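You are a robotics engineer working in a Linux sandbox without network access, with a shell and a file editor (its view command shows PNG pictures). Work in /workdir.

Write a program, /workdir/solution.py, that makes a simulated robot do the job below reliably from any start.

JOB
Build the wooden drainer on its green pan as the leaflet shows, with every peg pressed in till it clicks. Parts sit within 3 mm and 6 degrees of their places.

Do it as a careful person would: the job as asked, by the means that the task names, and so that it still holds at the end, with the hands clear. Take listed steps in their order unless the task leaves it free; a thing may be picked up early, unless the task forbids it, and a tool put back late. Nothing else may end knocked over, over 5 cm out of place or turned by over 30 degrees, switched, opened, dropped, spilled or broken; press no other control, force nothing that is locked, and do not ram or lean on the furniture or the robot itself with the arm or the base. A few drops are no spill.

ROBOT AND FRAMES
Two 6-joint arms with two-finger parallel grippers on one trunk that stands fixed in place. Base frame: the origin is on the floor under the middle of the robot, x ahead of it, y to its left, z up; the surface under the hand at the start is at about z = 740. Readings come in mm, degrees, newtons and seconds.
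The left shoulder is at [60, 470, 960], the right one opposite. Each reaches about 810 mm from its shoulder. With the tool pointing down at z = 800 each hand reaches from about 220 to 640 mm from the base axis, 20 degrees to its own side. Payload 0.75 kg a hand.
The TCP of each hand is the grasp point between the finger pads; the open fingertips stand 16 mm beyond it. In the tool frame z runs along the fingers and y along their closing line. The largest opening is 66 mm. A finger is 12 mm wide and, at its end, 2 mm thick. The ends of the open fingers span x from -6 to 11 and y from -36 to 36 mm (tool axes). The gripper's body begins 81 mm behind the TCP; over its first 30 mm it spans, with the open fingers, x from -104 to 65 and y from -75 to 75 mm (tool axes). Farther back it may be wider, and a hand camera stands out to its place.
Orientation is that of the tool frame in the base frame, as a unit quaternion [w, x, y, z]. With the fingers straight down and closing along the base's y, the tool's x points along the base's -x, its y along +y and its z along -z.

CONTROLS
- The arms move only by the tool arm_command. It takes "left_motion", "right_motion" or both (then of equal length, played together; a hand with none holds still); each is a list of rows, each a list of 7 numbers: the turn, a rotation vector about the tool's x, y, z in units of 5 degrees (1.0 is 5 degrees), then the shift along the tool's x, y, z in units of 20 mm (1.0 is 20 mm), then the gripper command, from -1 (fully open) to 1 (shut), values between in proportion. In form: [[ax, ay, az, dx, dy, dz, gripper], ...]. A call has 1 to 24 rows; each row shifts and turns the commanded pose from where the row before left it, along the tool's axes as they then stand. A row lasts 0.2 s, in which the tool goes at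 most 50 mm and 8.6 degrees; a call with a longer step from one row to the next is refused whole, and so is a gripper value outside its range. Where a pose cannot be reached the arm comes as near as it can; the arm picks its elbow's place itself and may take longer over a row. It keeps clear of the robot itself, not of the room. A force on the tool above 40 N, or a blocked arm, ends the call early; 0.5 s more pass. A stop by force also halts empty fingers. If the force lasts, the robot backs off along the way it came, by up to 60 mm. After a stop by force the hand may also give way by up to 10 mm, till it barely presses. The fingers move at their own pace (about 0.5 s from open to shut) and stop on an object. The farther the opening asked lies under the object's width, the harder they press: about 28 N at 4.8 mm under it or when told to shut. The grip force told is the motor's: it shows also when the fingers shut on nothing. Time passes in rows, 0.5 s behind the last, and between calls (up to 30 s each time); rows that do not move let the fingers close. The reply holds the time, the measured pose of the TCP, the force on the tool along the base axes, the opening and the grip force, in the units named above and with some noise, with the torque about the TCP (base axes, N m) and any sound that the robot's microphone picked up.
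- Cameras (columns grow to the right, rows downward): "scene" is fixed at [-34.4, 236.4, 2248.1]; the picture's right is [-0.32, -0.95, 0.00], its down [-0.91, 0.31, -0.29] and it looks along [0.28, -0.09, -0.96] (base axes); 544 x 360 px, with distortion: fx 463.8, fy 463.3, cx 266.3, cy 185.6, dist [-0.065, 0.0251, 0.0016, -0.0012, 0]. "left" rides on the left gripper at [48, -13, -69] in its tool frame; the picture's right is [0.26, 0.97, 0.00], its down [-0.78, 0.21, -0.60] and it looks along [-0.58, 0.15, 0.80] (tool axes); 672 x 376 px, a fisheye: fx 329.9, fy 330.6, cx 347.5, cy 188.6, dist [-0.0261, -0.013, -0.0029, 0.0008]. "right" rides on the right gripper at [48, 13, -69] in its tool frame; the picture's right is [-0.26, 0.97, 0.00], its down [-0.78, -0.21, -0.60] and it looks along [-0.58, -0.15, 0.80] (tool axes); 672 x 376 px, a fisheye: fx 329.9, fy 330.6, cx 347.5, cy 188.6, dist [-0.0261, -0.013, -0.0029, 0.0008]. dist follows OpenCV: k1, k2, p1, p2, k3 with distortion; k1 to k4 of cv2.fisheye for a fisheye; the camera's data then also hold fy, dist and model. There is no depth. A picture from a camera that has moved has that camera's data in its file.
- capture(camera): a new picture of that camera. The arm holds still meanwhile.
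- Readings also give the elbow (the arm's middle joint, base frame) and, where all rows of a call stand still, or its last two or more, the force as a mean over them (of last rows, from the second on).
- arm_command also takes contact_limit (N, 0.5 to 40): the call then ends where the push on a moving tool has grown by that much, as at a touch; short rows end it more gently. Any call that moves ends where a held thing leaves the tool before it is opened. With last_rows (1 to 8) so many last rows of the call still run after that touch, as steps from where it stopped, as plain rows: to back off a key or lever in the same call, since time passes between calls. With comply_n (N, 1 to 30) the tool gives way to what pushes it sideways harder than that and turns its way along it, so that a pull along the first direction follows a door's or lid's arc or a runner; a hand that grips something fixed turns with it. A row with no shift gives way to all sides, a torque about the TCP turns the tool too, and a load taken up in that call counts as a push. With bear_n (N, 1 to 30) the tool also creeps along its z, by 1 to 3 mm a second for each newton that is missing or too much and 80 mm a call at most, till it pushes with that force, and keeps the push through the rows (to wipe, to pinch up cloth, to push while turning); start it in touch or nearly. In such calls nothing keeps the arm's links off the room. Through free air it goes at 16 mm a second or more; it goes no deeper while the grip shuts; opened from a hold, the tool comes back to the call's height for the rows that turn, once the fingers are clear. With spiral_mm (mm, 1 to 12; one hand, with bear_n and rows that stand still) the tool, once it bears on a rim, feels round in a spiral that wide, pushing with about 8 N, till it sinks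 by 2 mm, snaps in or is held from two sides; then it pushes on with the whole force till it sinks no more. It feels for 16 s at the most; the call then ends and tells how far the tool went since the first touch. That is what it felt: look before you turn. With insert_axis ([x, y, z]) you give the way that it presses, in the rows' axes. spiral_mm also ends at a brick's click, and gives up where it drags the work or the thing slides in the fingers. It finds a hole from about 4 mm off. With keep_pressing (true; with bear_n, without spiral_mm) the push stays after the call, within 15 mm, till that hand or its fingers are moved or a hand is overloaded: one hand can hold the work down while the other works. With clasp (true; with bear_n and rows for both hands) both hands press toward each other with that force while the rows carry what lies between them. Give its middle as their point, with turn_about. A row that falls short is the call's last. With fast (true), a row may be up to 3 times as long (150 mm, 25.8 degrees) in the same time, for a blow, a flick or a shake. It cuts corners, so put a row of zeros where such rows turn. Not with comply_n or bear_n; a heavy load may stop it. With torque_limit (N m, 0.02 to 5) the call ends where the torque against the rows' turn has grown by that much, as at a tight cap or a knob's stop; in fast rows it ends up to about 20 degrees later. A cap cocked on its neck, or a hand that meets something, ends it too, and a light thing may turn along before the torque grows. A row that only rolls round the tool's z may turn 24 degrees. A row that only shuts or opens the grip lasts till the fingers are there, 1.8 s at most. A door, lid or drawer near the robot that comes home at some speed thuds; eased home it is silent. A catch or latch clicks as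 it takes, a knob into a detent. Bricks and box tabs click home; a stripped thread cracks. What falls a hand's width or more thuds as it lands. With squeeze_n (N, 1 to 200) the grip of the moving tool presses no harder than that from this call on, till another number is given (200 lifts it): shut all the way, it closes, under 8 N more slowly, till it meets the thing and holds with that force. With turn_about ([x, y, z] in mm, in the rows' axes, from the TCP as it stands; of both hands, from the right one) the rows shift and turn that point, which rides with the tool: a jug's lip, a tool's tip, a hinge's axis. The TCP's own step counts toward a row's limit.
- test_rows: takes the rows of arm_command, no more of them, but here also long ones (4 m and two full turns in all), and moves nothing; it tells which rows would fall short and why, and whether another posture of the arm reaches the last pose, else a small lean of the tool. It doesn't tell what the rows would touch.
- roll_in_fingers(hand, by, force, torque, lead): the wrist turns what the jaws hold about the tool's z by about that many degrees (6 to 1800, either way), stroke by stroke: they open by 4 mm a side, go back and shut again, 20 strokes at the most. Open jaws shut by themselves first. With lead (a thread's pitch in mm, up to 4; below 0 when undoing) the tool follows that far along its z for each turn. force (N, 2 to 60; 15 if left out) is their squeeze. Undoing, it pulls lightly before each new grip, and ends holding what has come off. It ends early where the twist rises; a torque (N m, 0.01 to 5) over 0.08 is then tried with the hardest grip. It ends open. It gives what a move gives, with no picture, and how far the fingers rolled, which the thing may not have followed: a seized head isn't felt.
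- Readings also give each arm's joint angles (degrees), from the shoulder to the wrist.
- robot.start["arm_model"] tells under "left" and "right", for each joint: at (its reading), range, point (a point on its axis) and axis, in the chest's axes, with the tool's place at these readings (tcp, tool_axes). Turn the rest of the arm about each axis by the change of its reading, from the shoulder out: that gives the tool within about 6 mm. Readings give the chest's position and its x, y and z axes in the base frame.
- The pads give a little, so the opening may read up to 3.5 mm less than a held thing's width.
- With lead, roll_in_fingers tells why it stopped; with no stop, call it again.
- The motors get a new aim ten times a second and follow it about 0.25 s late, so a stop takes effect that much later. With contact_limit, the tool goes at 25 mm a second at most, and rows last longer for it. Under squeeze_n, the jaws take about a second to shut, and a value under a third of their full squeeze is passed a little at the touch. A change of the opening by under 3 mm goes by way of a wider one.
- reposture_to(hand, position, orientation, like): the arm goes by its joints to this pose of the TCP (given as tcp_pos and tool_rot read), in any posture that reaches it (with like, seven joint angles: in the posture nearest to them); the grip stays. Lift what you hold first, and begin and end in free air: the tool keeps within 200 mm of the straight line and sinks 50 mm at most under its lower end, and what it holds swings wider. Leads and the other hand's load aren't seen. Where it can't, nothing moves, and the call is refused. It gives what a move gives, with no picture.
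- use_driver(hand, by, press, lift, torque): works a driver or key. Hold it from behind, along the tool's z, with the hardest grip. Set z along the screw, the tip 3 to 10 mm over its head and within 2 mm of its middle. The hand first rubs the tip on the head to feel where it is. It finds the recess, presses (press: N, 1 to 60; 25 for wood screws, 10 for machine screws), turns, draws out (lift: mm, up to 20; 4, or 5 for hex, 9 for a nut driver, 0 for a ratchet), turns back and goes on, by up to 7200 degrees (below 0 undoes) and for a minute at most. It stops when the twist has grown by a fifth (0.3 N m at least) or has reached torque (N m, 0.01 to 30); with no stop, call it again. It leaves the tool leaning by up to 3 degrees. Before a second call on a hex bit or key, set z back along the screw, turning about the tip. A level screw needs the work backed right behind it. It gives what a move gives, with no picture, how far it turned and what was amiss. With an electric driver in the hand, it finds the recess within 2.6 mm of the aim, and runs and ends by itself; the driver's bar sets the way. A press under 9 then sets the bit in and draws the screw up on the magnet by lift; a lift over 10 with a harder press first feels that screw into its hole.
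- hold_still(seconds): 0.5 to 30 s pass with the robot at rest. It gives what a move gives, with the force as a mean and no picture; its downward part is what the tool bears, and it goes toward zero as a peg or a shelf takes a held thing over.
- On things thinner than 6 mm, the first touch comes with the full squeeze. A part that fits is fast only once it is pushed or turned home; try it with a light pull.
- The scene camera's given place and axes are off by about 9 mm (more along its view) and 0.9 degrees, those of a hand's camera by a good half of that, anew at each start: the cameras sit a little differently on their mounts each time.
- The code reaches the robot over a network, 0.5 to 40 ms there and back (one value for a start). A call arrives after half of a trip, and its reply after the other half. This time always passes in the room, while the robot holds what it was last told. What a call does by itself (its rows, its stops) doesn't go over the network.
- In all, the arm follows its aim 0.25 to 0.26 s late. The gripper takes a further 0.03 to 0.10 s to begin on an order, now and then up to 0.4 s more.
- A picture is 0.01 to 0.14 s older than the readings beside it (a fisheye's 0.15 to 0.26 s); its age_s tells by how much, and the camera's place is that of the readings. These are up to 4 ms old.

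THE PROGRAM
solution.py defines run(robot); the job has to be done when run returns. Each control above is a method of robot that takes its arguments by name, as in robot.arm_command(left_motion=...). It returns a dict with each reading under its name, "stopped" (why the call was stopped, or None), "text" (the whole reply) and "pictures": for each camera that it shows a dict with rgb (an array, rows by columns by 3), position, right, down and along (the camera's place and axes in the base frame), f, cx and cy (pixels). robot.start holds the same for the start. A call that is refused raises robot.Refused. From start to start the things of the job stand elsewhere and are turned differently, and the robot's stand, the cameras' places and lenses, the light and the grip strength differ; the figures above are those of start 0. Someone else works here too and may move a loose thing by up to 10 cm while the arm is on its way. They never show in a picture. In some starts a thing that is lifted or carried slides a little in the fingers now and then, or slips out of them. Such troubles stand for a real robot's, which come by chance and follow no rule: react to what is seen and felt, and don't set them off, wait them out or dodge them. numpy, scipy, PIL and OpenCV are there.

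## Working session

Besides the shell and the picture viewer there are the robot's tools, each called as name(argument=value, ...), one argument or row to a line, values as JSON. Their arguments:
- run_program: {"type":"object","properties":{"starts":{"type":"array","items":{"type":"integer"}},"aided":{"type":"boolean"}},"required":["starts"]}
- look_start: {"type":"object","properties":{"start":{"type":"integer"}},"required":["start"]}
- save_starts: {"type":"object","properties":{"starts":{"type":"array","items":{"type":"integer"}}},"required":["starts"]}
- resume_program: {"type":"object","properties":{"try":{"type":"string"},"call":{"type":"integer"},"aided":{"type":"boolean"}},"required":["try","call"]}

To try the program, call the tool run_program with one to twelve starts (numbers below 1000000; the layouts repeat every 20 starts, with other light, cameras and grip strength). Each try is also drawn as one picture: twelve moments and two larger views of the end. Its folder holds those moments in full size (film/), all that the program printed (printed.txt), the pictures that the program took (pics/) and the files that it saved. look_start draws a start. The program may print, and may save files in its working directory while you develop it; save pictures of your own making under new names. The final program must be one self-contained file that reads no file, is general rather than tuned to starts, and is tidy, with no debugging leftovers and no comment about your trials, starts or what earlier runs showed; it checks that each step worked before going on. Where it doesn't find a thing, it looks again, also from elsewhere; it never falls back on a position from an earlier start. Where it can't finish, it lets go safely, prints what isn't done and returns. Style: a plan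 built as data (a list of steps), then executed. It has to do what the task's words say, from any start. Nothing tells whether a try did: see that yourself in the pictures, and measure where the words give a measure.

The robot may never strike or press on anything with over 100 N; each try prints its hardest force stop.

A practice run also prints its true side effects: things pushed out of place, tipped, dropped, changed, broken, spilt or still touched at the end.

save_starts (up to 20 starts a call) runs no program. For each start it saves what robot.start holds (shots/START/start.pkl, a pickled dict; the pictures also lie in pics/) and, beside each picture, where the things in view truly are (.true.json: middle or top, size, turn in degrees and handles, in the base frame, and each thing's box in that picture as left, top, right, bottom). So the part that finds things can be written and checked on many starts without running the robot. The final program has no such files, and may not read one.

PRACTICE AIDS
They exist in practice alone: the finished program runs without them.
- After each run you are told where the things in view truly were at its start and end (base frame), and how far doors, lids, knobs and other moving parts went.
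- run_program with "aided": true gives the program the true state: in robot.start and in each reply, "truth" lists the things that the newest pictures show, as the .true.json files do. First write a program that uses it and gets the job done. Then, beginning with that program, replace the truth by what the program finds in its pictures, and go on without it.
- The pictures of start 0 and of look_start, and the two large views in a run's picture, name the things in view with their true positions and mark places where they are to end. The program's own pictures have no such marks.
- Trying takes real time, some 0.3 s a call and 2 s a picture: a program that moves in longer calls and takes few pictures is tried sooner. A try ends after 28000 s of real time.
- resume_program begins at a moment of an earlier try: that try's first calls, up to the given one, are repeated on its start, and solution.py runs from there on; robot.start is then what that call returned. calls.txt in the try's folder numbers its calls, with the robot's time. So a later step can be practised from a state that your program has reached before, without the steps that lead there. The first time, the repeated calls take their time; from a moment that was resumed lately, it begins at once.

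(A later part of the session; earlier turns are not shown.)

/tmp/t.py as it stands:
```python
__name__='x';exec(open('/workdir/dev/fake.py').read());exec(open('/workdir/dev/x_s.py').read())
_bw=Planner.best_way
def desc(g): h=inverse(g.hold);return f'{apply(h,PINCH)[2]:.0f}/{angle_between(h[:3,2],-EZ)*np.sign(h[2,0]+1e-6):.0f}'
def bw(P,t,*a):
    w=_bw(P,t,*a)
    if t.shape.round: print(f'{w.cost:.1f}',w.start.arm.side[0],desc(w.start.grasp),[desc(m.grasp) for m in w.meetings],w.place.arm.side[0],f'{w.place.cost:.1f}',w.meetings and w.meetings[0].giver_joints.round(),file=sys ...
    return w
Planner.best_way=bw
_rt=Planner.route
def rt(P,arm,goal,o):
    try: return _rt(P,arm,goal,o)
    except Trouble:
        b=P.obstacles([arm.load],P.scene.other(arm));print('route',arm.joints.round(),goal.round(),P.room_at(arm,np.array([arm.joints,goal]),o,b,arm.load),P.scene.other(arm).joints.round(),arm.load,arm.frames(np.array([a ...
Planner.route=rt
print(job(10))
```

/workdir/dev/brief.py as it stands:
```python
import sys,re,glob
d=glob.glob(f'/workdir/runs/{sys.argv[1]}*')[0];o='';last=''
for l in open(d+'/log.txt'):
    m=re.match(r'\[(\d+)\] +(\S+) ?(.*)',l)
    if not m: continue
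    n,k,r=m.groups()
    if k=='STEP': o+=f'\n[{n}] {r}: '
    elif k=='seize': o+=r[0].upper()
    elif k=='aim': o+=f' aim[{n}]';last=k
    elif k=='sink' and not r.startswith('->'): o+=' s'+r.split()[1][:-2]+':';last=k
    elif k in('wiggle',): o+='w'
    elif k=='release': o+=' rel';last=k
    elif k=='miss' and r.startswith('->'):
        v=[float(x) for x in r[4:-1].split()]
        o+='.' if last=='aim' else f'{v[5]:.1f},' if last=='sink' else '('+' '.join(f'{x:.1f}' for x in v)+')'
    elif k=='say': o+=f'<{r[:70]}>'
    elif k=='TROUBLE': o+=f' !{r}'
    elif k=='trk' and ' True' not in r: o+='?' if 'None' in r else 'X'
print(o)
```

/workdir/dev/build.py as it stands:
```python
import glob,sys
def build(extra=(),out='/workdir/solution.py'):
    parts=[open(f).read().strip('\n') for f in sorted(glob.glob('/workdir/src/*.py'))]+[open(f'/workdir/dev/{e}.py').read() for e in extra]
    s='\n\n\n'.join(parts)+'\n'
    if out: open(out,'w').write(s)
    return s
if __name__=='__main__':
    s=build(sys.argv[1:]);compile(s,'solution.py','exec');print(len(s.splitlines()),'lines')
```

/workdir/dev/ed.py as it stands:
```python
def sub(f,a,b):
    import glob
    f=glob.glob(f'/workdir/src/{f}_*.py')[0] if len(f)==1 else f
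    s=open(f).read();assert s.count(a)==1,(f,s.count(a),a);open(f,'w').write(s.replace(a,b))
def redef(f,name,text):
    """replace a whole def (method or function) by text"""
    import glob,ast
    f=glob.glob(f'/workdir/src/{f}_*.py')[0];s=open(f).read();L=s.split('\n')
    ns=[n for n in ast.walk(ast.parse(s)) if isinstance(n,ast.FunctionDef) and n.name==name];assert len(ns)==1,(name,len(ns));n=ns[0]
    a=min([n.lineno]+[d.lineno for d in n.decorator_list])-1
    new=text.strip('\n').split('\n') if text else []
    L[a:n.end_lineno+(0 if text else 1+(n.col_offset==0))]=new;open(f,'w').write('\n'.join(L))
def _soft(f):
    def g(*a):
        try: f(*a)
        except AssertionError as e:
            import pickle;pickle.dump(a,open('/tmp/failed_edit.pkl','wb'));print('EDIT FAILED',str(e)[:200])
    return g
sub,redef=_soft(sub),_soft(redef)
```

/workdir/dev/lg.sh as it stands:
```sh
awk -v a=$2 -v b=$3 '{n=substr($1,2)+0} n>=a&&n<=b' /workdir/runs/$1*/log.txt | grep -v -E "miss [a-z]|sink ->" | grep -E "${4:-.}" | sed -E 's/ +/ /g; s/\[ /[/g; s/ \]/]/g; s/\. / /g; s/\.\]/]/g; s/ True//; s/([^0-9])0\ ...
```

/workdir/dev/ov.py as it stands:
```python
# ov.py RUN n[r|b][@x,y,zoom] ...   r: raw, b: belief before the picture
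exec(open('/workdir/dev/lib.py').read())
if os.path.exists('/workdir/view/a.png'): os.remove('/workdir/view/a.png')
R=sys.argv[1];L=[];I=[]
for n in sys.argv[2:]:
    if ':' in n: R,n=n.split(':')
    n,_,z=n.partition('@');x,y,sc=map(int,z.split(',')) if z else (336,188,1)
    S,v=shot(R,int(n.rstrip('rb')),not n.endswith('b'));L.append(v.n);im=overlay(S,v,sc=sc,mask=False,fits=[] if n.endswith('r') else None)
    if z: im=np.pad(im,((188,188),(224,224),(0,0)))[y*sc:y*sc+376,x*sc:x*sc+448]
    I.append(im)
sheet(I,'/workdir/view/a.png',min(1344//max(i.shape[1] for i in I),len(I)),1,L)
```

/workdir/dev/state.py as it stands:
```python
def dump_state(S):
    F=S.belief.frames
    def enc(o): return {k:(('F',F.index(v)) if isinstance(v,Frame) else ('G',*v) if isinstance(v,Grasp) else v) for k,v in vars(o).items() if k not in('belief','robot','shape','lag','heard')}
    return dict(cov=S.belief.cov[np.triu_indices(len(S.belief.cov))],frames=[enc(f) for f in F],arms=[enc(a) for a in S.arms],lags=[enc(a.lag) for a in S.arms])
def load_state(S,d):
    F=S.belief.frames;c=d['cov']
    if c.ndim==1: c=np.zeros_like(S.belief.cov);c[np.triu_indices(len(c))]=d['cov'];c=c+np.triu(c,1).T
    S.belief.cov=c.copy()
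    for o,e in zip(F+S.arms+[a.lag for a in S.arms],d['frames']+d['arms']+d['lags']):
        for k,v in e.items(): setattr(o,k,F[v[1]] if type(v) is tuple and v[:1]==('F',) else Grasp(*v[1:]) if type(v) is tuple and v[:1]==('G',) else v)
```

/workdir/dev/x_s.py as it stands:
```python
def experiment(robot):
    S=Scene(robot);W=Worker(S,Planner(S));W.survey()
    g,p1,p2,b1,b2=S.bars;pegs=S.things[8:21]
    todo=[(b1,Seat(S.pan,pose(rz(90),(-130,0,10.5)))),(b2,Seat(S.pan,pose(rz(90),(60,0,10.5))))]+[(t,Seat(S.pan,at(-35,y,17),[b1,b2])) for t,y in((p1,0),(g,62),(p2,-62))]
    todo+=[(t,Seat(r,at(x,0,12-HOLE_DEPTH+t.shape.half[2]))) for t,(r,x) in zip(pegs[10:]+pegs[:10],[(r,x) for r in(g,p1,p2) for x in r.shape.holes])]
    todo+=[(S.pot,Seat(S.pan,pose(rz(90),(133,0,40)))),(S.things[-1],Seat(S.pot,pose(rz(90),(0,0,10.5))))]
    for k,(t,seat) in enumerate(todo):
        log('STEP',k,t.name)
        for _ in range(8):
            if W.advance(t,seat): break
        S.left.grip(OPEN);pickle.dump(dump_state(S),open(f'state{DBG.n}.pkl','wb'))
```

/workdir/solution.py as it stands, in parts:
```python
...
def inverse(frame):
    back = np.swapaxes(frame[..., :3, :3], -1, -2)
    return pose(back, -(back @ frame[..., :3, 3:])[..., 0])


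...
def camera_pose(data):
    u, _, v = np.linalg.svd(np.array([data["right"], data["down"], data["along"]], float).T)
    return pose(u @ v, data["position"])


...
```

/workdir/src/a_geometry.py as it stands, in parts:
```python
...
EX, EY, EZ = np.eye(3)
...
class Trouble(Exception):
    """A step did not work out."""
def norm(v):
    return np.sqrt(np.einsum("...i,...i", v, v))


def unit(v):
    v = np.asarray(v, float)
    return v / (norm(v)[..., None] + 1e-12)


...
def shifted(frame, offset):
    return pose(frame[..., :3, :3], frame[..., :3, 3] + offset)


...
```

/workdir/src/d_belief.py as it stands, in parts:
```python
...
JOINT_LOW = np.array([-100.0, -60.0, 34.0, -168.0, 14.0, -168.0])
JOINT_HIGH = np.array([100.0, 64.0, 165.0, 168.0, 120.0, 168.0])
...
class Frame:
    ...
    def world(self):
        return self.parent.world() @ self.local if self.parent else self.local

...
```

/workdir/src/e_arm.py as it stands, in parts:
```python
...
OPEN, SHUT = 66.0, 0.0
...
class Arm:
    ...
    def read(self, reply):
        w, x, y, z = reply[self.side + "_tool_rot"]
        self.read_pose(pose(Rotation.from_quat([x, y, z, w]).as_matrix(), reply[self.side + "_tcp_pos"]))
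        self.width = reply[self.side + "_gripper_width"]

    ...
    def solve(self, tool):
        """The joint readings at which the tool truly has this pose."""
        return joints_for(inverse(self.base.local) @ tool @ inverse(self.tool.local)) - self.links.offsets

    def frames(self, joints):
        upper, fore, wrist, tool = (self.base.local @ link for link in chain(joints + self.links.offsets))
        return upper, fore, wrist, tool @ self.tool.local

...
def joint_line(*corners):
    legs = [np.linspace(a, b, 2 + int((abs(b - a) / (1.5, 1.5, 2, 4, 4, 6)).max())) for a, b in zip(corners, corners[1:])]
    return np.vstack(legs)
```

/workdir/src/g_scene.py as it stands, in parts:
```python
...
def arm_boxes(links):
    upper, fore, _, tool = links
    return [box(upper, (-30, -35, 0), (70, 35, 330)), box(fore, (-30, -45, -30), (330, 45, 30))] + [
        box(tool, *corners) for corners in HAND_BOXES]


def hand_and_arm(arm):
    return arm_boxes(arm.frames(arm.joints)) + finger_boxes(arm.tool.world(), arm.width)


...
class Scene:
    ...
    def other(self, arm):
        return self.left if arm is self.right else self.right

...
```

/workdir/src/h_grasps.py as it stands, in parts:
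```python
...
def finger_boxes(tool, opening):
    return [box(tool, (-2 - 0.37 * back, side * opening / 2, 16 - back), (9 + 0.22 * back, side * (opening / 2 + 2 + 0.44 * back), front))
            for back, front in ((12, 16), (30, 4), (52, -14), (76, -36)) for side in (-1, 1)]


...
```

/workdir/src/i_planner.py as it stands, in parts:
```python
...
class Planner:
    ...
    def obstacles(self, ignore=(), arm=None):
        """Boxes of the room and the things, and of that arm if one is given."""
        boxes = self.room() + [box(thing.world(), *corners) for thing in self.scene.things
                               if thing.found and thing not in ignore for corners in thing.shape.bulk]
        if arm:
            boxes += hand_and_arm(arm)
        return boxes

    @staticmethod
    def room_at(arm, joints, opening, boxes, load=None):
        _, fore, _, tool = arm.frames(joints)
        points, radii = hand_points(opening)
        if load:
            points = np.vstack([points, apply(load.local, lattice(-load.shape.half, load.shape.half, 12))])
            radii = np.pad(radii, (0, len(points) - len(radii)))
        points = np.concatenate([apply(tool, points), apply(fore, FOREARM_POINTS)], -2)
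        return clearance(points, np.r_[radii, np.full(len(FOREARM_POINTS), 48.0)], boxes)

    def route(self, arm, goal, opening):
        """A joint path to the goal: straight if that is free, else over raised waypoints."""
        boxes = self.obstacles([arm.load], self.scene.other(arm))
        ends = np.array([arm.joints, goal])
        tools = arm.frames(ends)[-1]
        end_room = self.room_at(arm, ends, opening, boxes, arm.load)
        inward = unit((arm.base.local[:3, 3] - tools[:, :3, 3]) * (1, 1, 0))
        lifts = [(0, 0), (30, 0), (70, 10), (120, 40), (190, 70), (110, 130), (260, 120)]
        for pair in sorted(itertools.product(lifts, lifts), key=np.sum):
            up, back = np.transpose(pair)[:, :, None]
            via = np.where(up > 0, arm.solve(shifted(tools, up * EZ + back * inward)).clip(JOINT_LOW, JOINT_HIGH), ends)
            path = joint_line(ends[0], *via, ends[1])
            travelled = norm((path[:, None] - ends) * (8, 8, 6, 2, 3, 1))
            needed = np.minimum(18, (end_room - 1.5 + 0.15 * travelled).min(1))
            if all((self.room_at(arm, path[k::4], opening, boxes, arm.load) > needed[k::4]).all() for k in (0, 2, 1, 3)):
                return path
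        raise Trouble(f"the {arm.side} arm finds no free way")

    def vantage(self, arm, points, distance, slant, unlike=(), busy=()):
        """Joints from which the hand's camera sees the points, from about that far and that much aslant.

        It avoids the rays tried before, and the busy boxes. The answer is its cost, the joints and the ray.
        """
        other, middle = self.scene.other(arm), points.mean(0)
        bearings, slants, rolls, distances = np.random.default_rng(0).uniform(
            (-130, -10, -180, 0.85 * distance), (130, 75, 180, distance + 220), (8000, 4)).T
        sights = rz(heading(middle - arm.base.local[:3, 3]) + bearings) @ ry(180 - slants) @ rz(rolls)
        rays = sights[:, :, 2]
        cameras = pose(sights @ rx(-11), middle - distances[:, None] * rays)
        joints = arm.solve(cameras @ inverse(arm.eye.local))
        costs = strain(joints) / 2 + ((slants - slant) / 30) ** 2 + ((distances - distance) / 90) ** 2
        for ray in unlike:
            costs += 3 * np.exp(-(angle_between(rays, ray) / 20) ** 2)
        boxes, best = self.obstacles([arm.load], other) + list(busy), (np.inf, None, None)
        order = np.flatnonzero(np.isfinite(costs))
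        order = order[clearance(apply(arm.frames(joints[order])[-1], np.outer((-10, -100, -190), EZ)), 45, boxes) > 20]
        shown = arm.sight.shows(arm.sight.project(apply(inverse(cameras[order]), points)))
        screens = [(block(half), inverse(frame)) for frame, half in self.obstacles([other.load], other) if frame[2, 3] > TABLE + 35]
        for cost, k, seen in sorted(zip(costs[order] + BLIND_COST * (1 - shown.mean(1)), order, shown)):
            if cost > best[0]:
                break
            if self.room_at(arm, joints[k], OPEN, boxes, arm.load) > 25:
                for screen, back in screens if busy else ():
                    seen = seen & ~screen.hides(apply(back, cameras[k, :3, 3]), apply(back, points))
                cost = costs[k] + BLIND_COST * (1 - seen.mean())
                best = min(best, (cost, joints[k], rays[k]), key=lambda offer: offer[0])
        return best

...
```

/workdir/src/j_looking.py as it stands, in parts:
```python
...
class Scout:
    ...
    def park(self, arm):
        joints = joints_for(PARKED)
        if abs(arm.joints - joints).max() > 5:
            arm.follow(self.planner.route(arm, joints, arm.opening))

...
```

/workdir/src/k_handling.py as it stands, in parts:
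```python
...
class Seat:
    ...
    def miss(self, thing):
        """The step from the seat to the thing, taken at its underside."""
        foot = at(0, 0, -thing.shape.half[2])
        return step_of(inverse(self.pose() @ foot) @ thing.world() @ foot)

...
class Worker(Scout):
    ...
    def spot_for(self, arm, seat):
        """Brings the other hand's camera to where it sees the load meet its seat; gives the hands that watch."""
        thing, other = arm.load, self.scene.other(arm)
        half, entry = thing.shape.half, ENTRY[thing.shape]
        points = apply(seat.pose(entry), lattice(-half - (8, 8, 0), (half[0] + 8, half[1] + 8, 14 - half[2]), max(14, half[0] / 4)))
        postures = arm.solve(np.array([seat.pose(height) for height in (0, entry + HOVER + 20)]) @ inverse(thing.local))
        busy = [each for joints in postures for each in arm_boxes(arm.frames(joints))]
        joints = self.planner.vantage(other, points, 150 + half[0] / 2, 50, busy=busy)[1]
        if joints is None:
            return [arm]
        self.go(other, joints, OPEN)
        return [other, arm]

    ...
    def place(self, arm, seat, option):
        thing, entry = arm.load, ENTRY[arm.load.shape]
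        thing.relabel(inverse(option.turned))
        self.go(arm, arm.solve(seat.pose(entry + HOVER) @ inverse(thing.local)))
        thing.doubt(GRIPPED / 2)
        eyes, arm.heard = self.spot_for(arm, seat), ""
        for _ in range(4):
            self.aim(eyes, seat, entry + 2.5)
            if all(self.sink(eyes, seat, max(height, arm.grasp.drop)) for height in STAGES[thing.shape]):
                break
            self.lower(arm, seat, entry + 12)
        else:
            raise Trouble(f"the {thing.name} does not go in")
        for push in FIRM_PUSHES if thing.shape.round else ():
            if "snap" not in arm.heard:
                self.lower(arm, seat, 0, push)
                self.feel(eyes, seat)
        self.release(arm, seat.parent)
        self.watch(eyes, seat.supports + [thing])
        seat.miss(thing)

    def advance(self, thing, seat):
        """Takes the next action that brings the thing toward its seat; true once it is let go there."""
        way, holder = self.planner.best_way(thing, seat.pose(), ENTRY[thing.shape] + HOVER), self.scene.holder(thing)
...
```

```bash
cd /workdir; python - <<'E'
exec(open('dev/ed.py').read())
redef('i','route','''
    @staticmethod
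    def detours(arm, ends):
        """Waypoints between two postures: first ever higher above the ends, then ever farther aside."""
        tools = arm.frames(ends)[-1]
        inward = unit((arm.base.local[:3, 3] - tools[:, :3, 3]) * (1, 1, 0))
        lifts, raised = [(0, 0), (30, 0), (70, 10), (120, 40), (190, 70), (110, 130), (260, 120)], []
        for pair in sorted(itertools.product(lifts, lifts), key=np.sum):
            up, back = np.transpose(pair)[:, :, None]
            raised.append(np.where(up > 0, arm.solve(shifted(tools, up * EZ + back * inward)), ends))
        yield from raised
        random = np.random.default_rng(0)
        for reach in np.linspace(10, 40, 200):
            first, last = raised[random.integers(15)]
            yield np.array([first, (first + last) / 2 + reach * random.normal(size=6), last])

    def route(self, arm, goal, opening):
        """A free joint path to the goal; close by its ends it may be as tight as they are."""
        boxes = self.obstacles([arm.load], self.scene.other(arm))
        ends = np.array([arm.joints, goal])
        end_room = self.room_at(arm, ends, opening, boxes, arm.load)
        for via in self.detours(arm, ends):
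            path = joint_line(ends[0], *via.clip(JOINT_LOW, JOINT_HIGH), ends[1])
            travelled = norm((path[:, None] - ends) * (8, 8, 6, 2, 3, 1))
            needed = np.minimum(18, (end_room - 1.5 + 0.15 * travelled).min(1))
            if all((self.room_at(arm, path[k::4], opening, boxes, arm.load) > needed[k::4]).all() for k in (0, 2, 1, 3)):
                return path
        raise Trouble(f"the {arm.side} arm finds no free way")
''')
sub('i','((distances - distance) / 90) ** 2','((distances - distance) / 90) ** 2 + (bearings * slants / 7000) ** 2')
sub('k','''        seat.miss(thing)

''','''        seat.miss(thing)
        self.park(self.scene.other(arm))

''')
E
export OMP_NUM_THREADS=1 OPENBLAS_NUM_THREADS=1; time python dev/fake.py x_s 10 0 13 6; python dev/build.py debug x_s
```

```text
10 cpu28 t885 c820 room0 l(1)0 l(1)8 l(1)1 l(1)1 l(1)1 rlrl(0)4 r(1)23 r(1)10 rlrl(1)4 r(0)19 r(1)15 r(1)6 r(1)1 r(0)24 r(1)15 r(1)10 r(1)1 r(1)3 r(1)1 r(1)1 
0 cpu13 t313 c280 room3 l(0)0 l(1)1 l(1)1 l(0)1 l(2)1 l(1)29 rlrl(0)4 <the right arm finds no free way>
13 cpu17 t495 c408 room1 l(1)1 l(2)8 l(1)1 l(1)7 l(1)1 rlrl(1)4 rlrl(0)5 rlrl(1)13 <the right arm finds no free way>
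6 cpu18 t435 c368 room2 l(0)0 l(1)1 l(1)1 l(1)1 l(2)1 rlrl(0)4 rlrl(0)1 r(1)19 <the left arm finds no free way>
1842 lines
real	0m46.214s
user	1m15.385s
sys	0m0.309s
```

```bash
cd /workdir; sed -i 's/^Planner.best_way=bw//; s/print(job(10))/job(0);job(6)/' /tmp/t.py; export OMP_NUM_THREADS=1 OPENBLAS_NUM_THREADS=1; python /tmp/t.py
```

```text
route [ 63.  52.  70. -80.  29. -34.] [  0. -41. 128.   0.  92.   0.] [ 8.99 30.  ] [-36.  49.  48.   0.  87.  -1.] None [[ 450.29   79.79  836.49]
 [ 210.   -470.   1040.  ]]
route [-71.  40. 104.  97.  60.  22.] [  0. -41. 128.   0.  92.   0.] [24.96 30.  ] [51. 52. 46. -6. 64. 16.] None [[ 382.34   57.73  844.33]
 [ 210.    470.   1040.  ]]
```

```bash
cd /workdir; python - <<'E'
exec(open('dev/ed.py').read())
redef('i','detours','''
    @staticmethod
    def detours(arm, ends):
        """Waypoints between two postures: first ever farther above and behind the ends, then aside as well."""
        tools = arm.frames(ends)[-1]
        ways = np.stack([(EZ, EZ), unit((arm.base.local[:3, 3] - tools[:, :3, 3]) * (1, 1, 0)), -tools[:, :3, 2]], 1)
        retreats = [(0, 0, 0), (30, 0, 0), (0, 0, 70), (70, 10, 0), (10, 110, 20), (120, 40, 0), (110, 130, 0), (190, 70, 0)]
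        backed = []
        for pair in np.array(sorted(itertools.product(retreats, retreats), key=np.sum)):
            backed.append(np.where(pair.any(1)[:, None], arm.solve(shifted(tools, (pair[:, None] @ ways)[:, 0])), ends))
        yield from backed
        random = np.random.default_rng(0)
        for reach in np.linspace(10, 40, 300):
            first, last = backed[random.integers(40)]
            yield np.array([first, (first + last) / 2 + reach * random.normal(size=6), last])
''')
sub('g','''def hand_and_arm(arm):
    return arm_boxes(arm.frames(arm.joints)) + finger_boxes(arm.tool.world(), arm.width)''','''def hand_and_arm(arm, joints=None):
    links = arm.frames(arm.joints if joints is None else joints)
    return arm_boxes(links) + finger_boxes(links[-1], arm.width if joints is None else OPEN)''')
sub('k','arm_boxes(arm.frames(joints))]','hand_and_arm(arm, joints)]')
E
export OMP_NUM_THREADS=1 OPENBLAS_NUM_THREADS=1; time python dev/fake.py x_s 10 0 13 6; python dev/build.py debug x_s
```

```text
10 cpu27 t865 c813 room0 l(1)0 l(1)8 l(1)1 l(1)1 l(1)1 rlrl(1)4 r(1)23 r(1)10 rlrl(1)4 r(1)19 r(1)15 r(1)6 r(1)1 r(0)24 r(1)15 r(1)10 r(1)1 r(1)3 r(1)1 r(2)1 
0 cpu26 t908 c824 room0 l(0)0 l(1)1 l(1)1 l(0)1 l(2)1 l(1)29 rlrl(1)4 r(1)28 l(1)14 l(1)25 rlrl(1)4 r(1)28 r(1)19 l(1)21 l(0)38 r(1)28 r(1)19 r(1)14 r(1)8 r(1)15 
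13 cpu34 t1181 c1001 room-0 l(1)1 l(2)8 l(1)1 l(1)7 l(1)1 rlrl(1)4 rlrl(1)5 rlrl(1)13 l(1)19 l(0)37 rlrl(1)4 rlrl(1)4 r(1)24 l(1)26 rlrl(1)4 rlrl(1)4 r(1)23 r(1)19 r(1)15 <the left arm finds no free way>
6 cpu34 t1047 c916 room0 l(0)0 l(1)1 l(1)1 l(1)1 l(2)1 rlrl(1)4 rlrl(1)1 r(1)19 l(1)25 rlrl(1)4 r(1)23 r(1)15 r(1)10 rlrl(1)3 r(1)28 r(1)19 r(1)10 r(1)1 r(1)1 r(1)1 
1843 lines
real	1m1.640s
user	2m0.596s
sys	0m0.374s
```

run_program(
  starts=[10,0,6],
  aided=true,
)

```text
start 10: the program ran to its end; ended at 8 s after 3 calls; force stops 0; side effects: none; picture: runs/014_start10/film.png
truly, at the start (base frame, mm): green drainer pan middle [403.0, 41.0, 747.0], turned -93.0 degrees; notched bearer middle [475.0, 310.0, 761.0], turned -90.0 degrees; notched bearer middle [458.0, 255.0, 761.0], turned -83.0 degrees; plate rail middle [573.0, 543.0, 752.0], turned -173.0 degrees; plate rail middle [403.0, 363.0, 760.0], turned -1.0 degrees; glass rail middle [404.0, 413.0, 760.0], turned -1.0 degrees; cream cutlery pot middle [327.0, -460.0, 782.0], turned -91.0 degrees; green pot divider middle [475.0, -248.0, 798.0], turned -90.0 degrees; short drainer peg middle [270.0, -218.0, 786.0], turned -90.0 degrees; short drainer peg middle [270.0, -264.0, 786.0], turned -90.0 degrees; short drainer peg middle [270.0, -310.0, 786.0], turned -90.0 degrees; short drainer peg middle [270.0, -356.0, 786.0], turned -90.0 degrees; short drainer peg middle [270.0, -402.0, 786.0], turned -90.0 degrees; short drainer peg middle [318.0, -218.0, 786.0], turned -90.0 degrees; short drainer peg middle [318.0, -264.0, 786.0], turned -90.0 degrees; short drainer peg middle [318.0, -310.0, 786.0], turned -90.0 degrees
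truly, at the end (base frame, mm): green drainer pan middle [403.0, 41.0, 747.0], turned -93.0 degrees; notched bearer middle [475.0, 310.0, 761.0], turned -90.0 degrees; notched bearer middle [458.0, 255.0, 761.0], turned -83.0 degrees; plate rail middle [573.0, 543.0, 752.0], turned -173.0 degrees; plate rail middle [403.0, 363.0, 760.0], turned -1.0 degrees; glass rail middle [404.0, 413.0, 760.0], turned -1.0 degrees; cream cutlery pot middle [327.0, -460.0, 782.0], turned -91.0 degrees; green pot divider middle [475.0, -248.0, 798.0], turned -90.0 degrees; short drainer peg middle [270.0, -218.0, 786.0], turned -90.0 degrees; short drainer peg middle [270.0, -264.0, 786.0], turned -90.0 degrees; short drainer peg middle [270.0, -310.0, 786.0], turned -90.0 degrees; short drainer peg middle [270.0, -356.0, 786.0], turned -90.0 degrees; short drainer peg middle [270.0, -402.0, 786.0], turned -90.0 degrees; short drainer peg middle [318.0, -218.0, 786.0], turned -90.0 degrees; short drainer peg middle [318.0, -264.0, 786.0], turned -90.0 degrees; short drainer peg middle [318.0, -310.0, 786.0], turned -90.0 degrees
                                 ~~~~~~~~~~~^^^^^^^^^^^^^^^^^^^^^^^^^^^^^^^^^^^^^^^^^^^^^^^^^^^^^^^
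_pickle.PicklingError: Can't pickle <class '<run_path>.View'>: import of module '<run_path>' failed

calls 3 sim 8s real 6s cpu 1s

start 0: the program ran to its end; ended at 8 s after 3 calls; force stops 0; side effects: none; picture: runs/014_start0/film.png
truly, at the start (base frame, mm): green drainer pan middle [444.0, 112.0, 747.0], turned -95.0 degrees; notched bearer middle [476.0, 428.0, 761.0], turned -94.0 degrees; notched bearer middle [408.0, 361.0, 761.0], turned -93.0 degrees; plate rail middle [398.0, 640.0, 757.0], turned -141.0 degrees; plate rail middle [296.0, 154.0, 752.0], turned -90.0 degrees; glass rail middle [416.0, 510.0, 760.0], turned -3.0 degrees; cream cutlery pot middle [558.0, -278.0, 790.0], turned -12.0 degrees; green pot divider middle [525.0, -148.0, 798.0], turned -90.0 degrees; short drainer peg middle [320.0, -118.0, 786.0], turned -90.0 degrees; short drainer peg middle [320.0, -164.0, 786.0], turned -90.0 degrees; short drainer peg middle [320.0, -210.0, 786.0], turned -90.0 degrees; short drainer peg middle [320.0, -256.0, 786.0], turned -90.0 degrees; short drainer peg middle [320.0, -302.0, 786.0], turned -90.0 degrees; short drainer peg middle [368.0, -118.0, 786.0], turned -90.0 degrees; short drainer peg middle [368.0, -164.0, 786.0], turned -90.0 degrees; short drainer peg middle [368.0, -210.0, 786.0], turned -90.0 degrees
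truly, at the end (base frame, mm): green drainer pan middle [444.0, 112.0, 747.0], turned -95.0 degrees; notched bearer middle [476.0, 428.0, 761.0], turned -94.0 degrees; notched bearer middle [408.0, 361.0, 761.0], turned -93.0 degrees; plate rail middle [398.0, 640.0, 757.0], turned -141.0 degrees; plate rail middle [296.0, 154.0, 752.0], turned -90.0 degrees; glass rail middle [416.0, 510.0, 760.0], turned -3.0 degrees; cream cutlery pot middle [558.0, -278.0, 790.0], turned -12.0 degrees; green pot divider middle [525.0, -148.0, 798.0], turned -90.0 degrees; short drainer peg middle [320.0, -118.0, 786.0], turned -90.0 degrees; short drainer peg middle [320.0, -164.0, 786.0], turned -90.0 degrees; short drainer peg middle [320.0, -210.0, 786.0], turned -90.0 degrees; short drainer peg middle [320.0, -256.0, 786.0], turned -90.0 degrees; short drainer peg middle [320.0, -302.0, 786.0], turned -90.0 degrees; short drainer peg middle [368.0, -118.0, 786.0], turned -90.0 degrees; short drainer peg middle [368.0, -164.0, 786.0], turned -90.0 degrees; short drainer peg middle [368.0, -210.0, 786.0], turned -90.0 degrees
                                 ~~~~~~~~~~~^^^^^^^^^^^^^^^^^^^^^^^^^^^^^^^^^^^^^^^^^^^^^^^^^^^^^^^
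_pickle.PicklingError: Can't pickle <class '<run_path>.View'>: import of module '<run_path>' failed

calls 3 sim 8s real 6s cpu 2s

start 6: the program ran to its end; ended at 8 s after 3 calls; force stops 0; side effects: none; picture: runs/014_start6/film.png
truly, at the start (base frame, mm): green drainer pan middle [427.0, 72.0, 747.0], turned -98.0 degrees; notched bearer middle [425.0, 359.0, 761.0], turned -91.0 degrees; notched bearer middle [425.0, 309.0, 761.0], turned -91.0 degrees; plate rail middle [552.0, 583.0, 757.0], turned -144.0 degrees; plate rail middle [463.0, 405.0, 760.0], turned 0.0 degrees; glass rail middle [427.0, 459.0, 760.0], turned -1.0 degrees; cream cutlery pot middle [416.0, -482.0, 782.0], turned -149.0 degrees; green pot divider middle [525.0, -198.0, 798.0], turned -90.0 degrees; short drainer peg middle [320.0, -168.0, 786.0], turned -90.0 degrees; short drainer peg middle [320.0, -214.0, 786.0], turned -90.0 degrees; short drainer peg middle [320.0, -260.0, 786.0], turned -90.0 degrees; short drainer peg middle [320.0, -306.0, 786.0], turned -90.0 degrees; short drainer peg middle [320.0, -352.0, 786.0], turned -90.0 degrees; short drainer peg middle [368.0, -168.0, 786.0], turned -90.0 degrees; short drainer peg middle [368.0, -214.0, 786.0], turned -90.0 degrees; short drainer peg middle [368.0, -260.0, 786.0], turned -90.0 degrees
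truly, at the end (base frame, mm): green drainer pan middle [427.0, 72.0, 747.0], turned -98.0 degrees; notched bearer middle [425.0, 359.0, 761.0], turned -91.0 degrees; notched bearer middle [425.0, 309.0, 761.0], turned -91.0 degrees; plate rail middle [552.0, 583.0, 757.0], turned -144.0 degrees; plate rail middle [463.0, 405.0, 760.0], turned 0.0 degrees; glass rail middle [427.0, 459.0, 760.0], turned -1.0 degrees; cream cutlery pot middle [416.0, -482.0, 782.0], turned -149.0 degrees; green pot divider middle [525.0, -198.0, 798.0], turned -90.0 degrees; short drainer peg middle [320.0, -168.0, 786.0], turned -90.0 degrees; short drainer peg middle [320.0, -214.0, 786.0], turned -90.0 degrees; short drainer peg middle [320.0, -260.0, 786.0], turned -90.0 degrees; short drainer peg middle [320.0, -306.0, 786.0], turned -90.0 degrees; short drainer peg middle [320.0, -352.0, 786.0], turned -90.0 degrees; short drainer peg middle [368.0, -168.0, 786.0], turned -90.0 degrees; short drainer peg middle [368.0, -214.0, 786.0], turned -90.0 degrees; short drainer peg middle [368.0, -260.0, 786.0], turned -90.0 degrees
                                 ~~~~~~~~~~~^^^^^^^^^^^^^^^^^^^^^^^^^^^^^^^^^^^^^^^^^^^^^^^^^^^^^^^
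_pickle.PicklingError: Can't pickle <class '<run_path>.View'>: import of module '<run_path>' failed

calls 3 sim 8s real 7s cpu 2s
```

```bash
cd /workdir; for s in 10 0 6; do python dev/brief.py 014_start$s; done
```

```text
(no output)
```

```bash
cd /workdir; sed -i "s/'lag','heard')/'lag','heard','sight')/" dev/state.py; cat > dev/smoke.py <<'E'
# runs solution.py for some calls against pictures of an old run
__name__='x';exec(open('/workdir/dev/fake.py').read());import runpy
class R(Fake):
    def capture(s,camera):
        s.calls+=1
        if s.calls>14: raise KeyboardInterrupt('smoke ok')
        p=dict(s.start['pictures'][camera])
        if camera!='scene':
            c=s.T[camera]@inverse(s.T0[camera])@camera_pose(p);p.update(right=c[:3,0],down=c[:3,1],along=c[:3,2],position=c[:3,3])
        return {'pictures':{camera:p}}
r=R(10);r.T0=dict(r.T);os.chdir('/tmp');runpy.run_path('/workdir/solution.py')['run'](r)
E
python dev/build.py debug x_s; python dev/smoke.py 2>&1 | tail -4; rm -rf runs/009* runs/01[0124]*
```

```text
1843 lines
                   ^^^^^^^^^^^^^^^^^^^^^^^^^^^^^^^^^^^
KeyboardInterrupt: smoke ok

calls 15 sim 29s real 5s cpu 9s
```

run_program(
  starts=[10,0,6],
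  aided=true,
)

```text
start 10: the program ran to its end; ended at 1154 s after 1041 calls; force stops 0; side effects: none; picture: runs/015_start10/film.png
truly, at the start (base frame, mm): green drainer pan middle [403.0, 41.0, 747.0], turned -93.0 degrees; notched bearer middle [475.0, 310.0, 761.0], turned -90.0 degrees; notched bearer middle [458.0, 255.0, 761.0], turned -83.0 degrees; plate rail middle [573.0, 543.0, 752.0], turned -173.0 degrees; plate rail middle [403.0, 363.0, 760.0], turned -1.0 degrees; glass rail middle [404.0, 413.0, 760.0], turned -1.0 degrees; cream cutlery pot middle [327.0, -460.0, 782.0], turned -91.0 degrees; green pot divider middle [475.0, -248.0, 798.0], turned -90.0 degrees; short drainer peg middle [270.0, -218.0, 786.0], turned -90.0 degrees; short drainer peg middle [270.0, -264.0, 786.0], turned -90.0 degrees; short drainer peg middle [270.0, -310.0, 786.0], turned -90.0 degrees; short drainer peg middle [270.0, -356.0, 786.0], turned -90.0 degrees; short drainer peg middle [270.0, -402.0, 786.0], turned -90.0 degrees; short drainer peg middle [318.0, -218.0, 786.0], turned -90.0 degrees; short drainer peg middle [318.0, -264.0, 786.0], turned -90.0 degrees; short drainer peg middle [318.0, -310.0, 786.0], turned -90.0 degrees
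truly, at the end (base frame, mm): green drainer pan middle [403.0, 41.0, 747.0], turned -93.0 degrees; notched bearer middle [408.0, 170.0, 758.0], turned -93.0 degrees; notched bearer middle [400.0, -20.0, 758.0], turned -93.0 degrees; plate rail middle [342.0, 78.0, 765.0], turned 87.0 degrees; plate rail middle [404.0, 75.0, 765.0], turned -93.0 degrees; glass rail middle [466.0, 72.0, 765.0], turned -93.0 degrees; cream cutlery pot middle [397.0, -91.0, 787.0], turned -93.0 degrees; green pot divider middle [397.0, -91.0, 799.0], turned -93.0 degrees; short drainer peg middle [407.0, 147.0, 801.0], turned -151.0 degrees; short drainer peg middle [406.0, 111.0, 801.0], turned 117.0 degrees; short drainer peg middle [404.0, 75.0, 801.0], turned 8.0 degrees; short drainer peg middle [402.0, 38.0, 801.0], turned -50.0 degrees; short drainer peg middle [400.0, 3.0, 801.0], turned -47.0 degrees; short drainer peg middle [345.0, 149.0, 801.0], turned -1.0 degrees; short drainer peg middle [343.0, 113.0, 801.0], turned -46.0 degrees; short drainer peg middle [342.0, 78.0, 801.0], turned -64.0 degrees
calls 1041 sim 1154s real 1593s cpu 130s

start 0: the program ran to its end; ended at 931 s after 716 calls; force stops 1, the hardest at 40 N; side effects: none; picture: runs/015_start0/film.png
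truly, at the start (base frame, mm): green drainer pan middle [444.0, 112.0, 747.0], turned -95.0 degrees; notched bearer middle [476.0, 428.0, 761.0], turned -94.0 degrees; notched bearer middle [408.0, 361.0, 761.0], turned -93.0 degrees; plate rail middle [398.0, 640.0, 757.0], turned -141.0 degrees; plate rail middle [296.0, 154.0, 752.0], turned -90.0 degrees; glass rail middle [416.0, 510.0, 760.0], turned -3.0 degrees; cream cutlery pot middle [558.0, -278.0, 790.0], turned -12.0 degrees; green pot divider middle [525.0, -148.0, 798.0], turned -90.0 degrees; short drainer peg middle [320.0, -118.0, 786.0], turned -90.0 degrees; short drainer peg middle [320.0, -164.0, 786.0], turned -90.0 degrees; short drainer peg middle [320.0, -210.0, 786.0], turned -90.0 degrees; short drainer peg middle [320.0, -256.0, 786.0], turned -90.0 degrees; short drainer peg middle [320.0, -302.0, 786.0], turned -90.0 degrees; short drainer peg middle [368.0, -118.0, 786.0], turned -90.0 degrees; short drainer peg middle [368.0, -164.0, 786.0], turned -90.0 degrees; short drainer peg middle [368.0, -210.0, 786.0], turned -90.0 degrees
truly, at the end (base frame, mm): green drainer pan middle [444.0, 112.0, 747.0], turned -95.0 degrees; notched bearer middle [438.0, 52.0, 758.0], turned -95.0 degrees; notched bearer middle [455.0, 241.0, 758.0], turned -95.0 degrees; plate rail middle [385.0, 152.0, 765.0], turned 85.0 degrees; plate rail middle [446.0, 146.0, 765.0], turned -95.0 degrees; glass rail middle [508.0, 141.0, 765.0], turned -95.0 degrees; cream cutlery pot middle [558.0, -278.0, 790.0], turned -12.0 degrees; green pot divider middle [525.0, -148.0, 798.0], turned -90.0 degrees; short drainer peg middle [452.0, 218.0, 801.0], turned -67.0 degrees; short drainer peg middle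 [449.0, 182.0, 801.0], turned 56.0 degrees; short drainer peg middle [446.0, 146.0, 801.0], turned 86.0 degrees; short drainer peg middle [442.0, 110.0, 801.0], turned -170.0 degrees; short drainer peg middle [320.0, -303.0, 786.0], turned -90.0 degrees; short drainer peg middle [368.0, -119.0, 786.0], turned -90.0 degrees; short drainer peg middle [368.0, -165.0, 786.0], turned -90.0 degrees; short drainer peg middle [368.0, -211.0, 786.0], turned -90.0 degrees
h>.Trouble: the right arm was stopped: stopped in row 3 (right hand): the force on the tool passed its limit at 40 N (the readings are from after the stop); the commanded pose is now the measured one

calls 716 sim 931s real 1101s cpu 107s

start 6: the program ran to its end; ended at 586 s after 401 calls; force stops 0; side effects: dr peg11 is still touched; picture: runs/015_start6/film.png
truly, at the start (base frame, mm): green drainer pan middle [427.0, 72.0, 747.0], turned -98.0 degrees; notched bearer middle [425.0, 359.0, 761.0], turned -91.0 degrees; notched bearer middle [425.0, 309.0, 761.0], turned -91.0 degrees; plate rail middle [552.0, 583.0, 757.0], turned -144.0 degrees; plate rail middle [463.0, 405.0, 760.0], turned 0.0 degrees; glass rail middle [427.0, 459.0, 760.0], turned -1.0 degrees; cream cutlery pot middle [416.0, -482.0, 782.0], turned -149.0 degrees; green pot divider middle [525.0, -198.0, 798.0], turned -90.0 degrees; short drainer peg middle [320.0, -168.0, 786.0], turned -90.0 degrees; short drainer peg middle [320.0, -214.0, 786.0], turned -90.0 degrees; short drainer peg middle [320.0, -260.0, 786.0], turned -90.0 degrees; short drainer peg middle [320.0, -306.0, 786.0], turned -90.0 degrees; short drainer peg middle [320.0, -352.0, 786.0], turned -90.0 degrees; short drainer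 peg middle [368.0, -168.0, 786.0], turned -90.0 degrees; short drainer peg middle [368.0, -214.0, 786.0], turned -90.0 degrees; short drainer peg middle [368.0, -260.0, 786.0], turned -90.0 degrees
truly, at the end (base frame, mm): green drainer pan middle [427.0, 72.0, 747.0], turned -98.0 degrees; notched bearer middle [446.0, 201.0, 758.0], turned -99.0 degrees; notched bearer middle [417.0, 13.0, 758.0], turned -99.0 degrees; plate rail middle [370.0, 117.0, 765.0], turned 82.0 degrees; plate rail middle [432.0, 107.0, 765.0], turned -98.0 degrees; glass rail middle [492.0, 97.0, 765.0], turned -99.0 degrees; cream cutlery pot middle [416.0, -482.0, 782.0], turned -149.0 degrees; green pot divider middle [525.0, -198.0, 798.0], turned -90.0 degrees; short drainer peg middle [320.0, -168.0, 786.0], turned -90.0 degrees; short drainer peg middle [320.0, -214.0, 786.0], turned -90.0 degrees; short drainer peg middle [320.0, -260.0, 786.0], turned -90.0 degrees; short drainer peg middle [320.0, -306.0, 786.0], turned -90.0 degrees; short drainer peg middle [320.0, -352.0, 786.0], turned -90.0 degrees; short drainer peg middle [368.0, -168.0, 786.0], turned -90.0 degrees; short drainer peg middle [368.0, -214.0, 786.0], turned -90.0 degrees; short drainer peg middle [368.0, -260.0, 786.0], turned -90.0 degrees
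                                          ~~~^^^^^^^^^^
  File "solution.py", line 1632, in seize
    raise Trouble(f"the {thing.name} is not gripped")
<run_path>.Trouble: the tall peg is not gripped

calls 401 sim 586s real 584s cpu 63s
```

```bash
cd /workdir; for s in 10 0 6; do python dev/brief.py 015_start$s; done
```

```text
[34] 0 bearer: L aim[45]... s0:0.8, rel(-0.3 0.1 0.3 -0.2 -0.9 0.6)
[63] 1 bearer: L aim[74]....... s0:-0.2, rel(-0.3 -0.1 0.1 -0.8 -0.5 0.1)
[104] 2 plate rail: L aim[116]?.?.?.?.?.?.?.?.?. s12:?10.0, s2:?0.8, rel?(-0.1 0.0 0.0 -0.5 -0.4 0.2)
[156] 3 glass rail: L aim[167]?.?.?.?.?.?.?.?.?. s12:?10.6, s2:?0.8, rel?(1.8 0.1 0.1 -0.3 0.5 0.2)
[206] 4 plate rail: L aim[219]?.?.?.?.?. s12:?10.2, s2:?7.8,w?3.7, rel?(-0.7 0.3 0.0 -0.3 0.2 1.0)
[250] 5 tall peg: RLRL aim[307]...... s8:6.0,<heard: snap>-0.2, rel(-0.6 0.3 -0.2 -0.2 -0.1 -0.2)
[337] 6 tall peg: R aim[350]..... s8:8.2,<heard: snap>0.9, rel(-0.3 0.6 0.2 -0.1 -0.7 0.6)
[377] 7 tall peg: R aim[389]......... s8:6.7,<heard: snap>0.1, rel(0.1 0.3 0.1 0.5 -0.1 0.0)
[428] 8 short peg: RLRL aim[487].... s8:5.5,<heard: snap>-0.9, rel(0.2 -1.0 0.1 -0.0 0.3 -0.2)
[511] 9 short peg: R aim[524]....... s8:8.2,<heard: snap>0.8, rel(-0.4 0.2 0.2 0.2 0.3 0.8)
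[557] 10 short peg: R aim[568]......... s8:6.7,<heard: snap>0.5, rel(-1.0 -0.8 0.3 1.0 -0.5 0.6)
[607] 11 short peg: R aim[618]......... s8:X6.8,<heard: snap>-0.7, rel(-0.6 1.3 0.1 1.1 -0.2 0.3)
[657] 12 short peg: R aim[668]..... s8:5.3,<heard: snap>0.1, rel(-0.3 0.4 -0.1 1.1 -0.3 0.2)
[695] 13 short peg: R aim[706].... s8:6.2,<heard: snap>-0.5, rel(0.1 0.6 -0.3 0.8 -0.3 -0.2)
[730] 14 short peg: R aim[741]......... s8:5.8,<heard: snap>-0.0, rel(0.3 0.7 0.2 1.9 -1.2 0.3)
[780] 15 short peg: R aim[791]........ s8:6.0,<heard: snap>-0.3, rel(-0.0 -0.2 0.0 1.4 -0.6 -0.1)
[827] 16 short peg: R aim[839].... s8:6.3,<heard: snap>0.2, rel(0.1 0.2 -0.1 0.9 -0.2 0.4)
[864] 17 short peg: R aim[875]... s8:6.6,<heard: snap>0.8, rel(-0.4 -0.7 -0.1 0.6 -0.2 0.4)
[896] 18 pot: R aim[907]?.?.?.?.?.?.?.?. s0:?1.2, rel(1.2 0.7 0.1 -0.7 1.5 0.8)
[940] 19 divider: R aim[951]......... s77:78.7, s62:78.9,w78.8,w78.9, aim[990]......... s77:78.6, s62:79.0,w70.1,wX59.2, s30:28.6, s5:3.8, relX(-0.7 -0.9 0.2 1.9 -0.6 1.9)

[65] 0 bearer: L aim[77]....... s0:0.7, rel(-0.1 0.1 0.1 -1.1 -0.5 0.5)
[108] 1 bearer: L aim[119]......... s0:-0.1, rel(-0.6 -0.1 -0.1 -1.1 -0.9 -0.1)
[155] 2 plate rail: L aim[166]?.?.?.?.?.?.?.?.?. s12:?8.7, s2:X?7.1,w?1.5, rel?(1.2 0.6 0.3 0.0 -0.7 1.4)
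[208] 3 glass rail: L aim[219]??.??.??.?.?.?.?.?. s12:?7.3, s2:?0.7, rel?(1.5 0.8 0.4 1.1 0.4 1.0)
[255] 4 plate rail: L aim[268]?.?.?.?.?.?.?.?.?. s12:?10.0, s2:?1.7, rel?(0.0 0.8 0.4 0.7 -0.6 1.4)
[307] 5 tall peg: L aim[319]..... s8:6.9,2.5,<heard: snap>0.6, rel(-0.5 0.5 0.7 0.1 -0.5 0.6)
[350] 6 tall peg: RLRL aim[407].... s8:5.0,<heard: snap>0.0, rel(-1.1 0.1 0.1 0.5 -0.9 0.2)
[432] 7 tall peg: R aim[445]......... s8:8.8,<heard: snap>-0.9, rel(-0.2 0.1 -0.1 1.2 0.5 -0.9)
[484] 8 short peg: L aim[499]..... s8:6.7,<heard: snap>0.1, rel(0.1 -0.4 -0.2 0.3 -0.2 0.4)
[527] 9 short peg: L aim[541]........ s8:8.4,<heard: snap>0.0, rel(-0.3 0.2 -0.2 0.3 0.6 0.2)
[578] 10 short peg: RLRL aim[635].... s8:6.0,<heard: snap>-0.8, rel(-0.3 -0.0 -0.1 0.4 -0.1 -0.2)
[659] 11 short peg: R aim[672]......... s8:14.3,w6.7,<heard: snap>0.2, rel(0.1 1.1 -0.2 0.4 0.0 0.6)
[715] 12 short peg: R<stops so far: 1, the hardest at 40 N | stopped in row 3 (right hand): > !the right arm was stopped: stopped in row 3 (right hand): the force on the tool passed its limit at 40 N (the readings are from after the stop); the commanded pose is now the measured one

[75] 0 bearer: L aim[87]....... s0:0.8, rel(0.6 0.4 0.5 -0.3 -1.6 1.1)
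[118] 1 bearer: L aim[130]...... s0:0.2, rel(-0.2 0.2 0.3 1.2 -1.6 0.2)
[158] 2 plate rail: L aim[171]?.?.?.?. s12:?9.7, s2:?0.3, rel?(-0.5 0.0 0.2 -0.0 -0.7 -0.0)
[196] 3 glass rail: L aim[208]?.??.?.?.?.?.?. s12:?8.8, s2:?2.2, rel?(0.7 0.1 -0.0 0.4 0.1 0.2)
[241] 4 plate rail: L aim[255]?.?.?.?. s12:?11.7, s2:?2.9,w?2.8, rel?(-0.7 0.4 -0.2 0.2 -0.3 0.9)
[282] 5 tall peg: RLRL aim[340]..... s8:7.3,<heard: snap>-0.3, rel(-0.2 0.1 0.3 -0.2 -0.4 -0.2)
[368] 6 tall peg: RLR !the tall peg is not gripped
```

```bash
cd /workdir
git init -q . 2>/dev/null; printf 'runs\ndata\nshots\nview\nstart*\n__pycache__\n' > .gitignore; git add -A >/dev/null; git -c user.name=a -c user.email=a@b commit -qm first; sh dev/lg.sh 015_start0 712 716 | grep -v "^ \|trk"; sh dev/lg.sh 015_start6 392 401| grep -v "^ "; python dev/ov.py 015_start6 397 399
```

```text
[713] miss -> [.07 1.15 -.18 .41 .03 .64]
[714] mov l [222 465 1046] err [-.2 1 1.5] .7deg q [0 -41 128 0 93 -1]
[715] STEP 12 short peg
[715] pick short peg t=930
[715] seize right short peg 36.0 t=930
[716] say stops so far: 1, the hardest at 40 N | stopped in row 3 (right hand): the force on the tool passed its limit at 40 N (the readings are from 
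[716] TROUBLE the right arm was stopped: stopped in row 3 (right hand): the force on the tool passed its limit at 40 N (the readings are from after th
[716] Traceback (most recent call last):
[392] mov r [210 -468 1054] err [-.7 2.8 1.9] .7deg q [1 -41 128 0 93 0]
[393] mov l [384 49 929] err [.4 -.1 1.2] .3deg q [-38 33 83 -52 66 -19]
[394] trk L tall peg sc.73 n87 sh.76 [.1 -0 -0 .1 .1 -.2]
[394] seize right tall peg 26.0 t=577
[395] mov r [336 -28 945] err [2.6 -3 -4.2] .8deg q [61 16 102 -20 27 11]
[396] trk R tall peg sc.69 n90 sh.58 [-.5 -.7 -0 -4.2 3.3 -.9]
[397] mov r [351 -8 920] err [1.6 -1.3 -1.4] .4deg
[398] trk R tall peg sc.52 n99 sh.63 [-.9 -.6 -.1 -4.3 2.6 -1.2]
[399] mov r [363 7 898] err [1.3 .2 -.7] .2deg
[400] trk R tall peg sc.64 n99 sh.62 [-.8 -.1 -0 -.4 -.8 .3]
[401] TROUBLE the tall peg is not gripped
[401] Traceback (most recent call last):bash: git: command not found
bash: git: command not found
```

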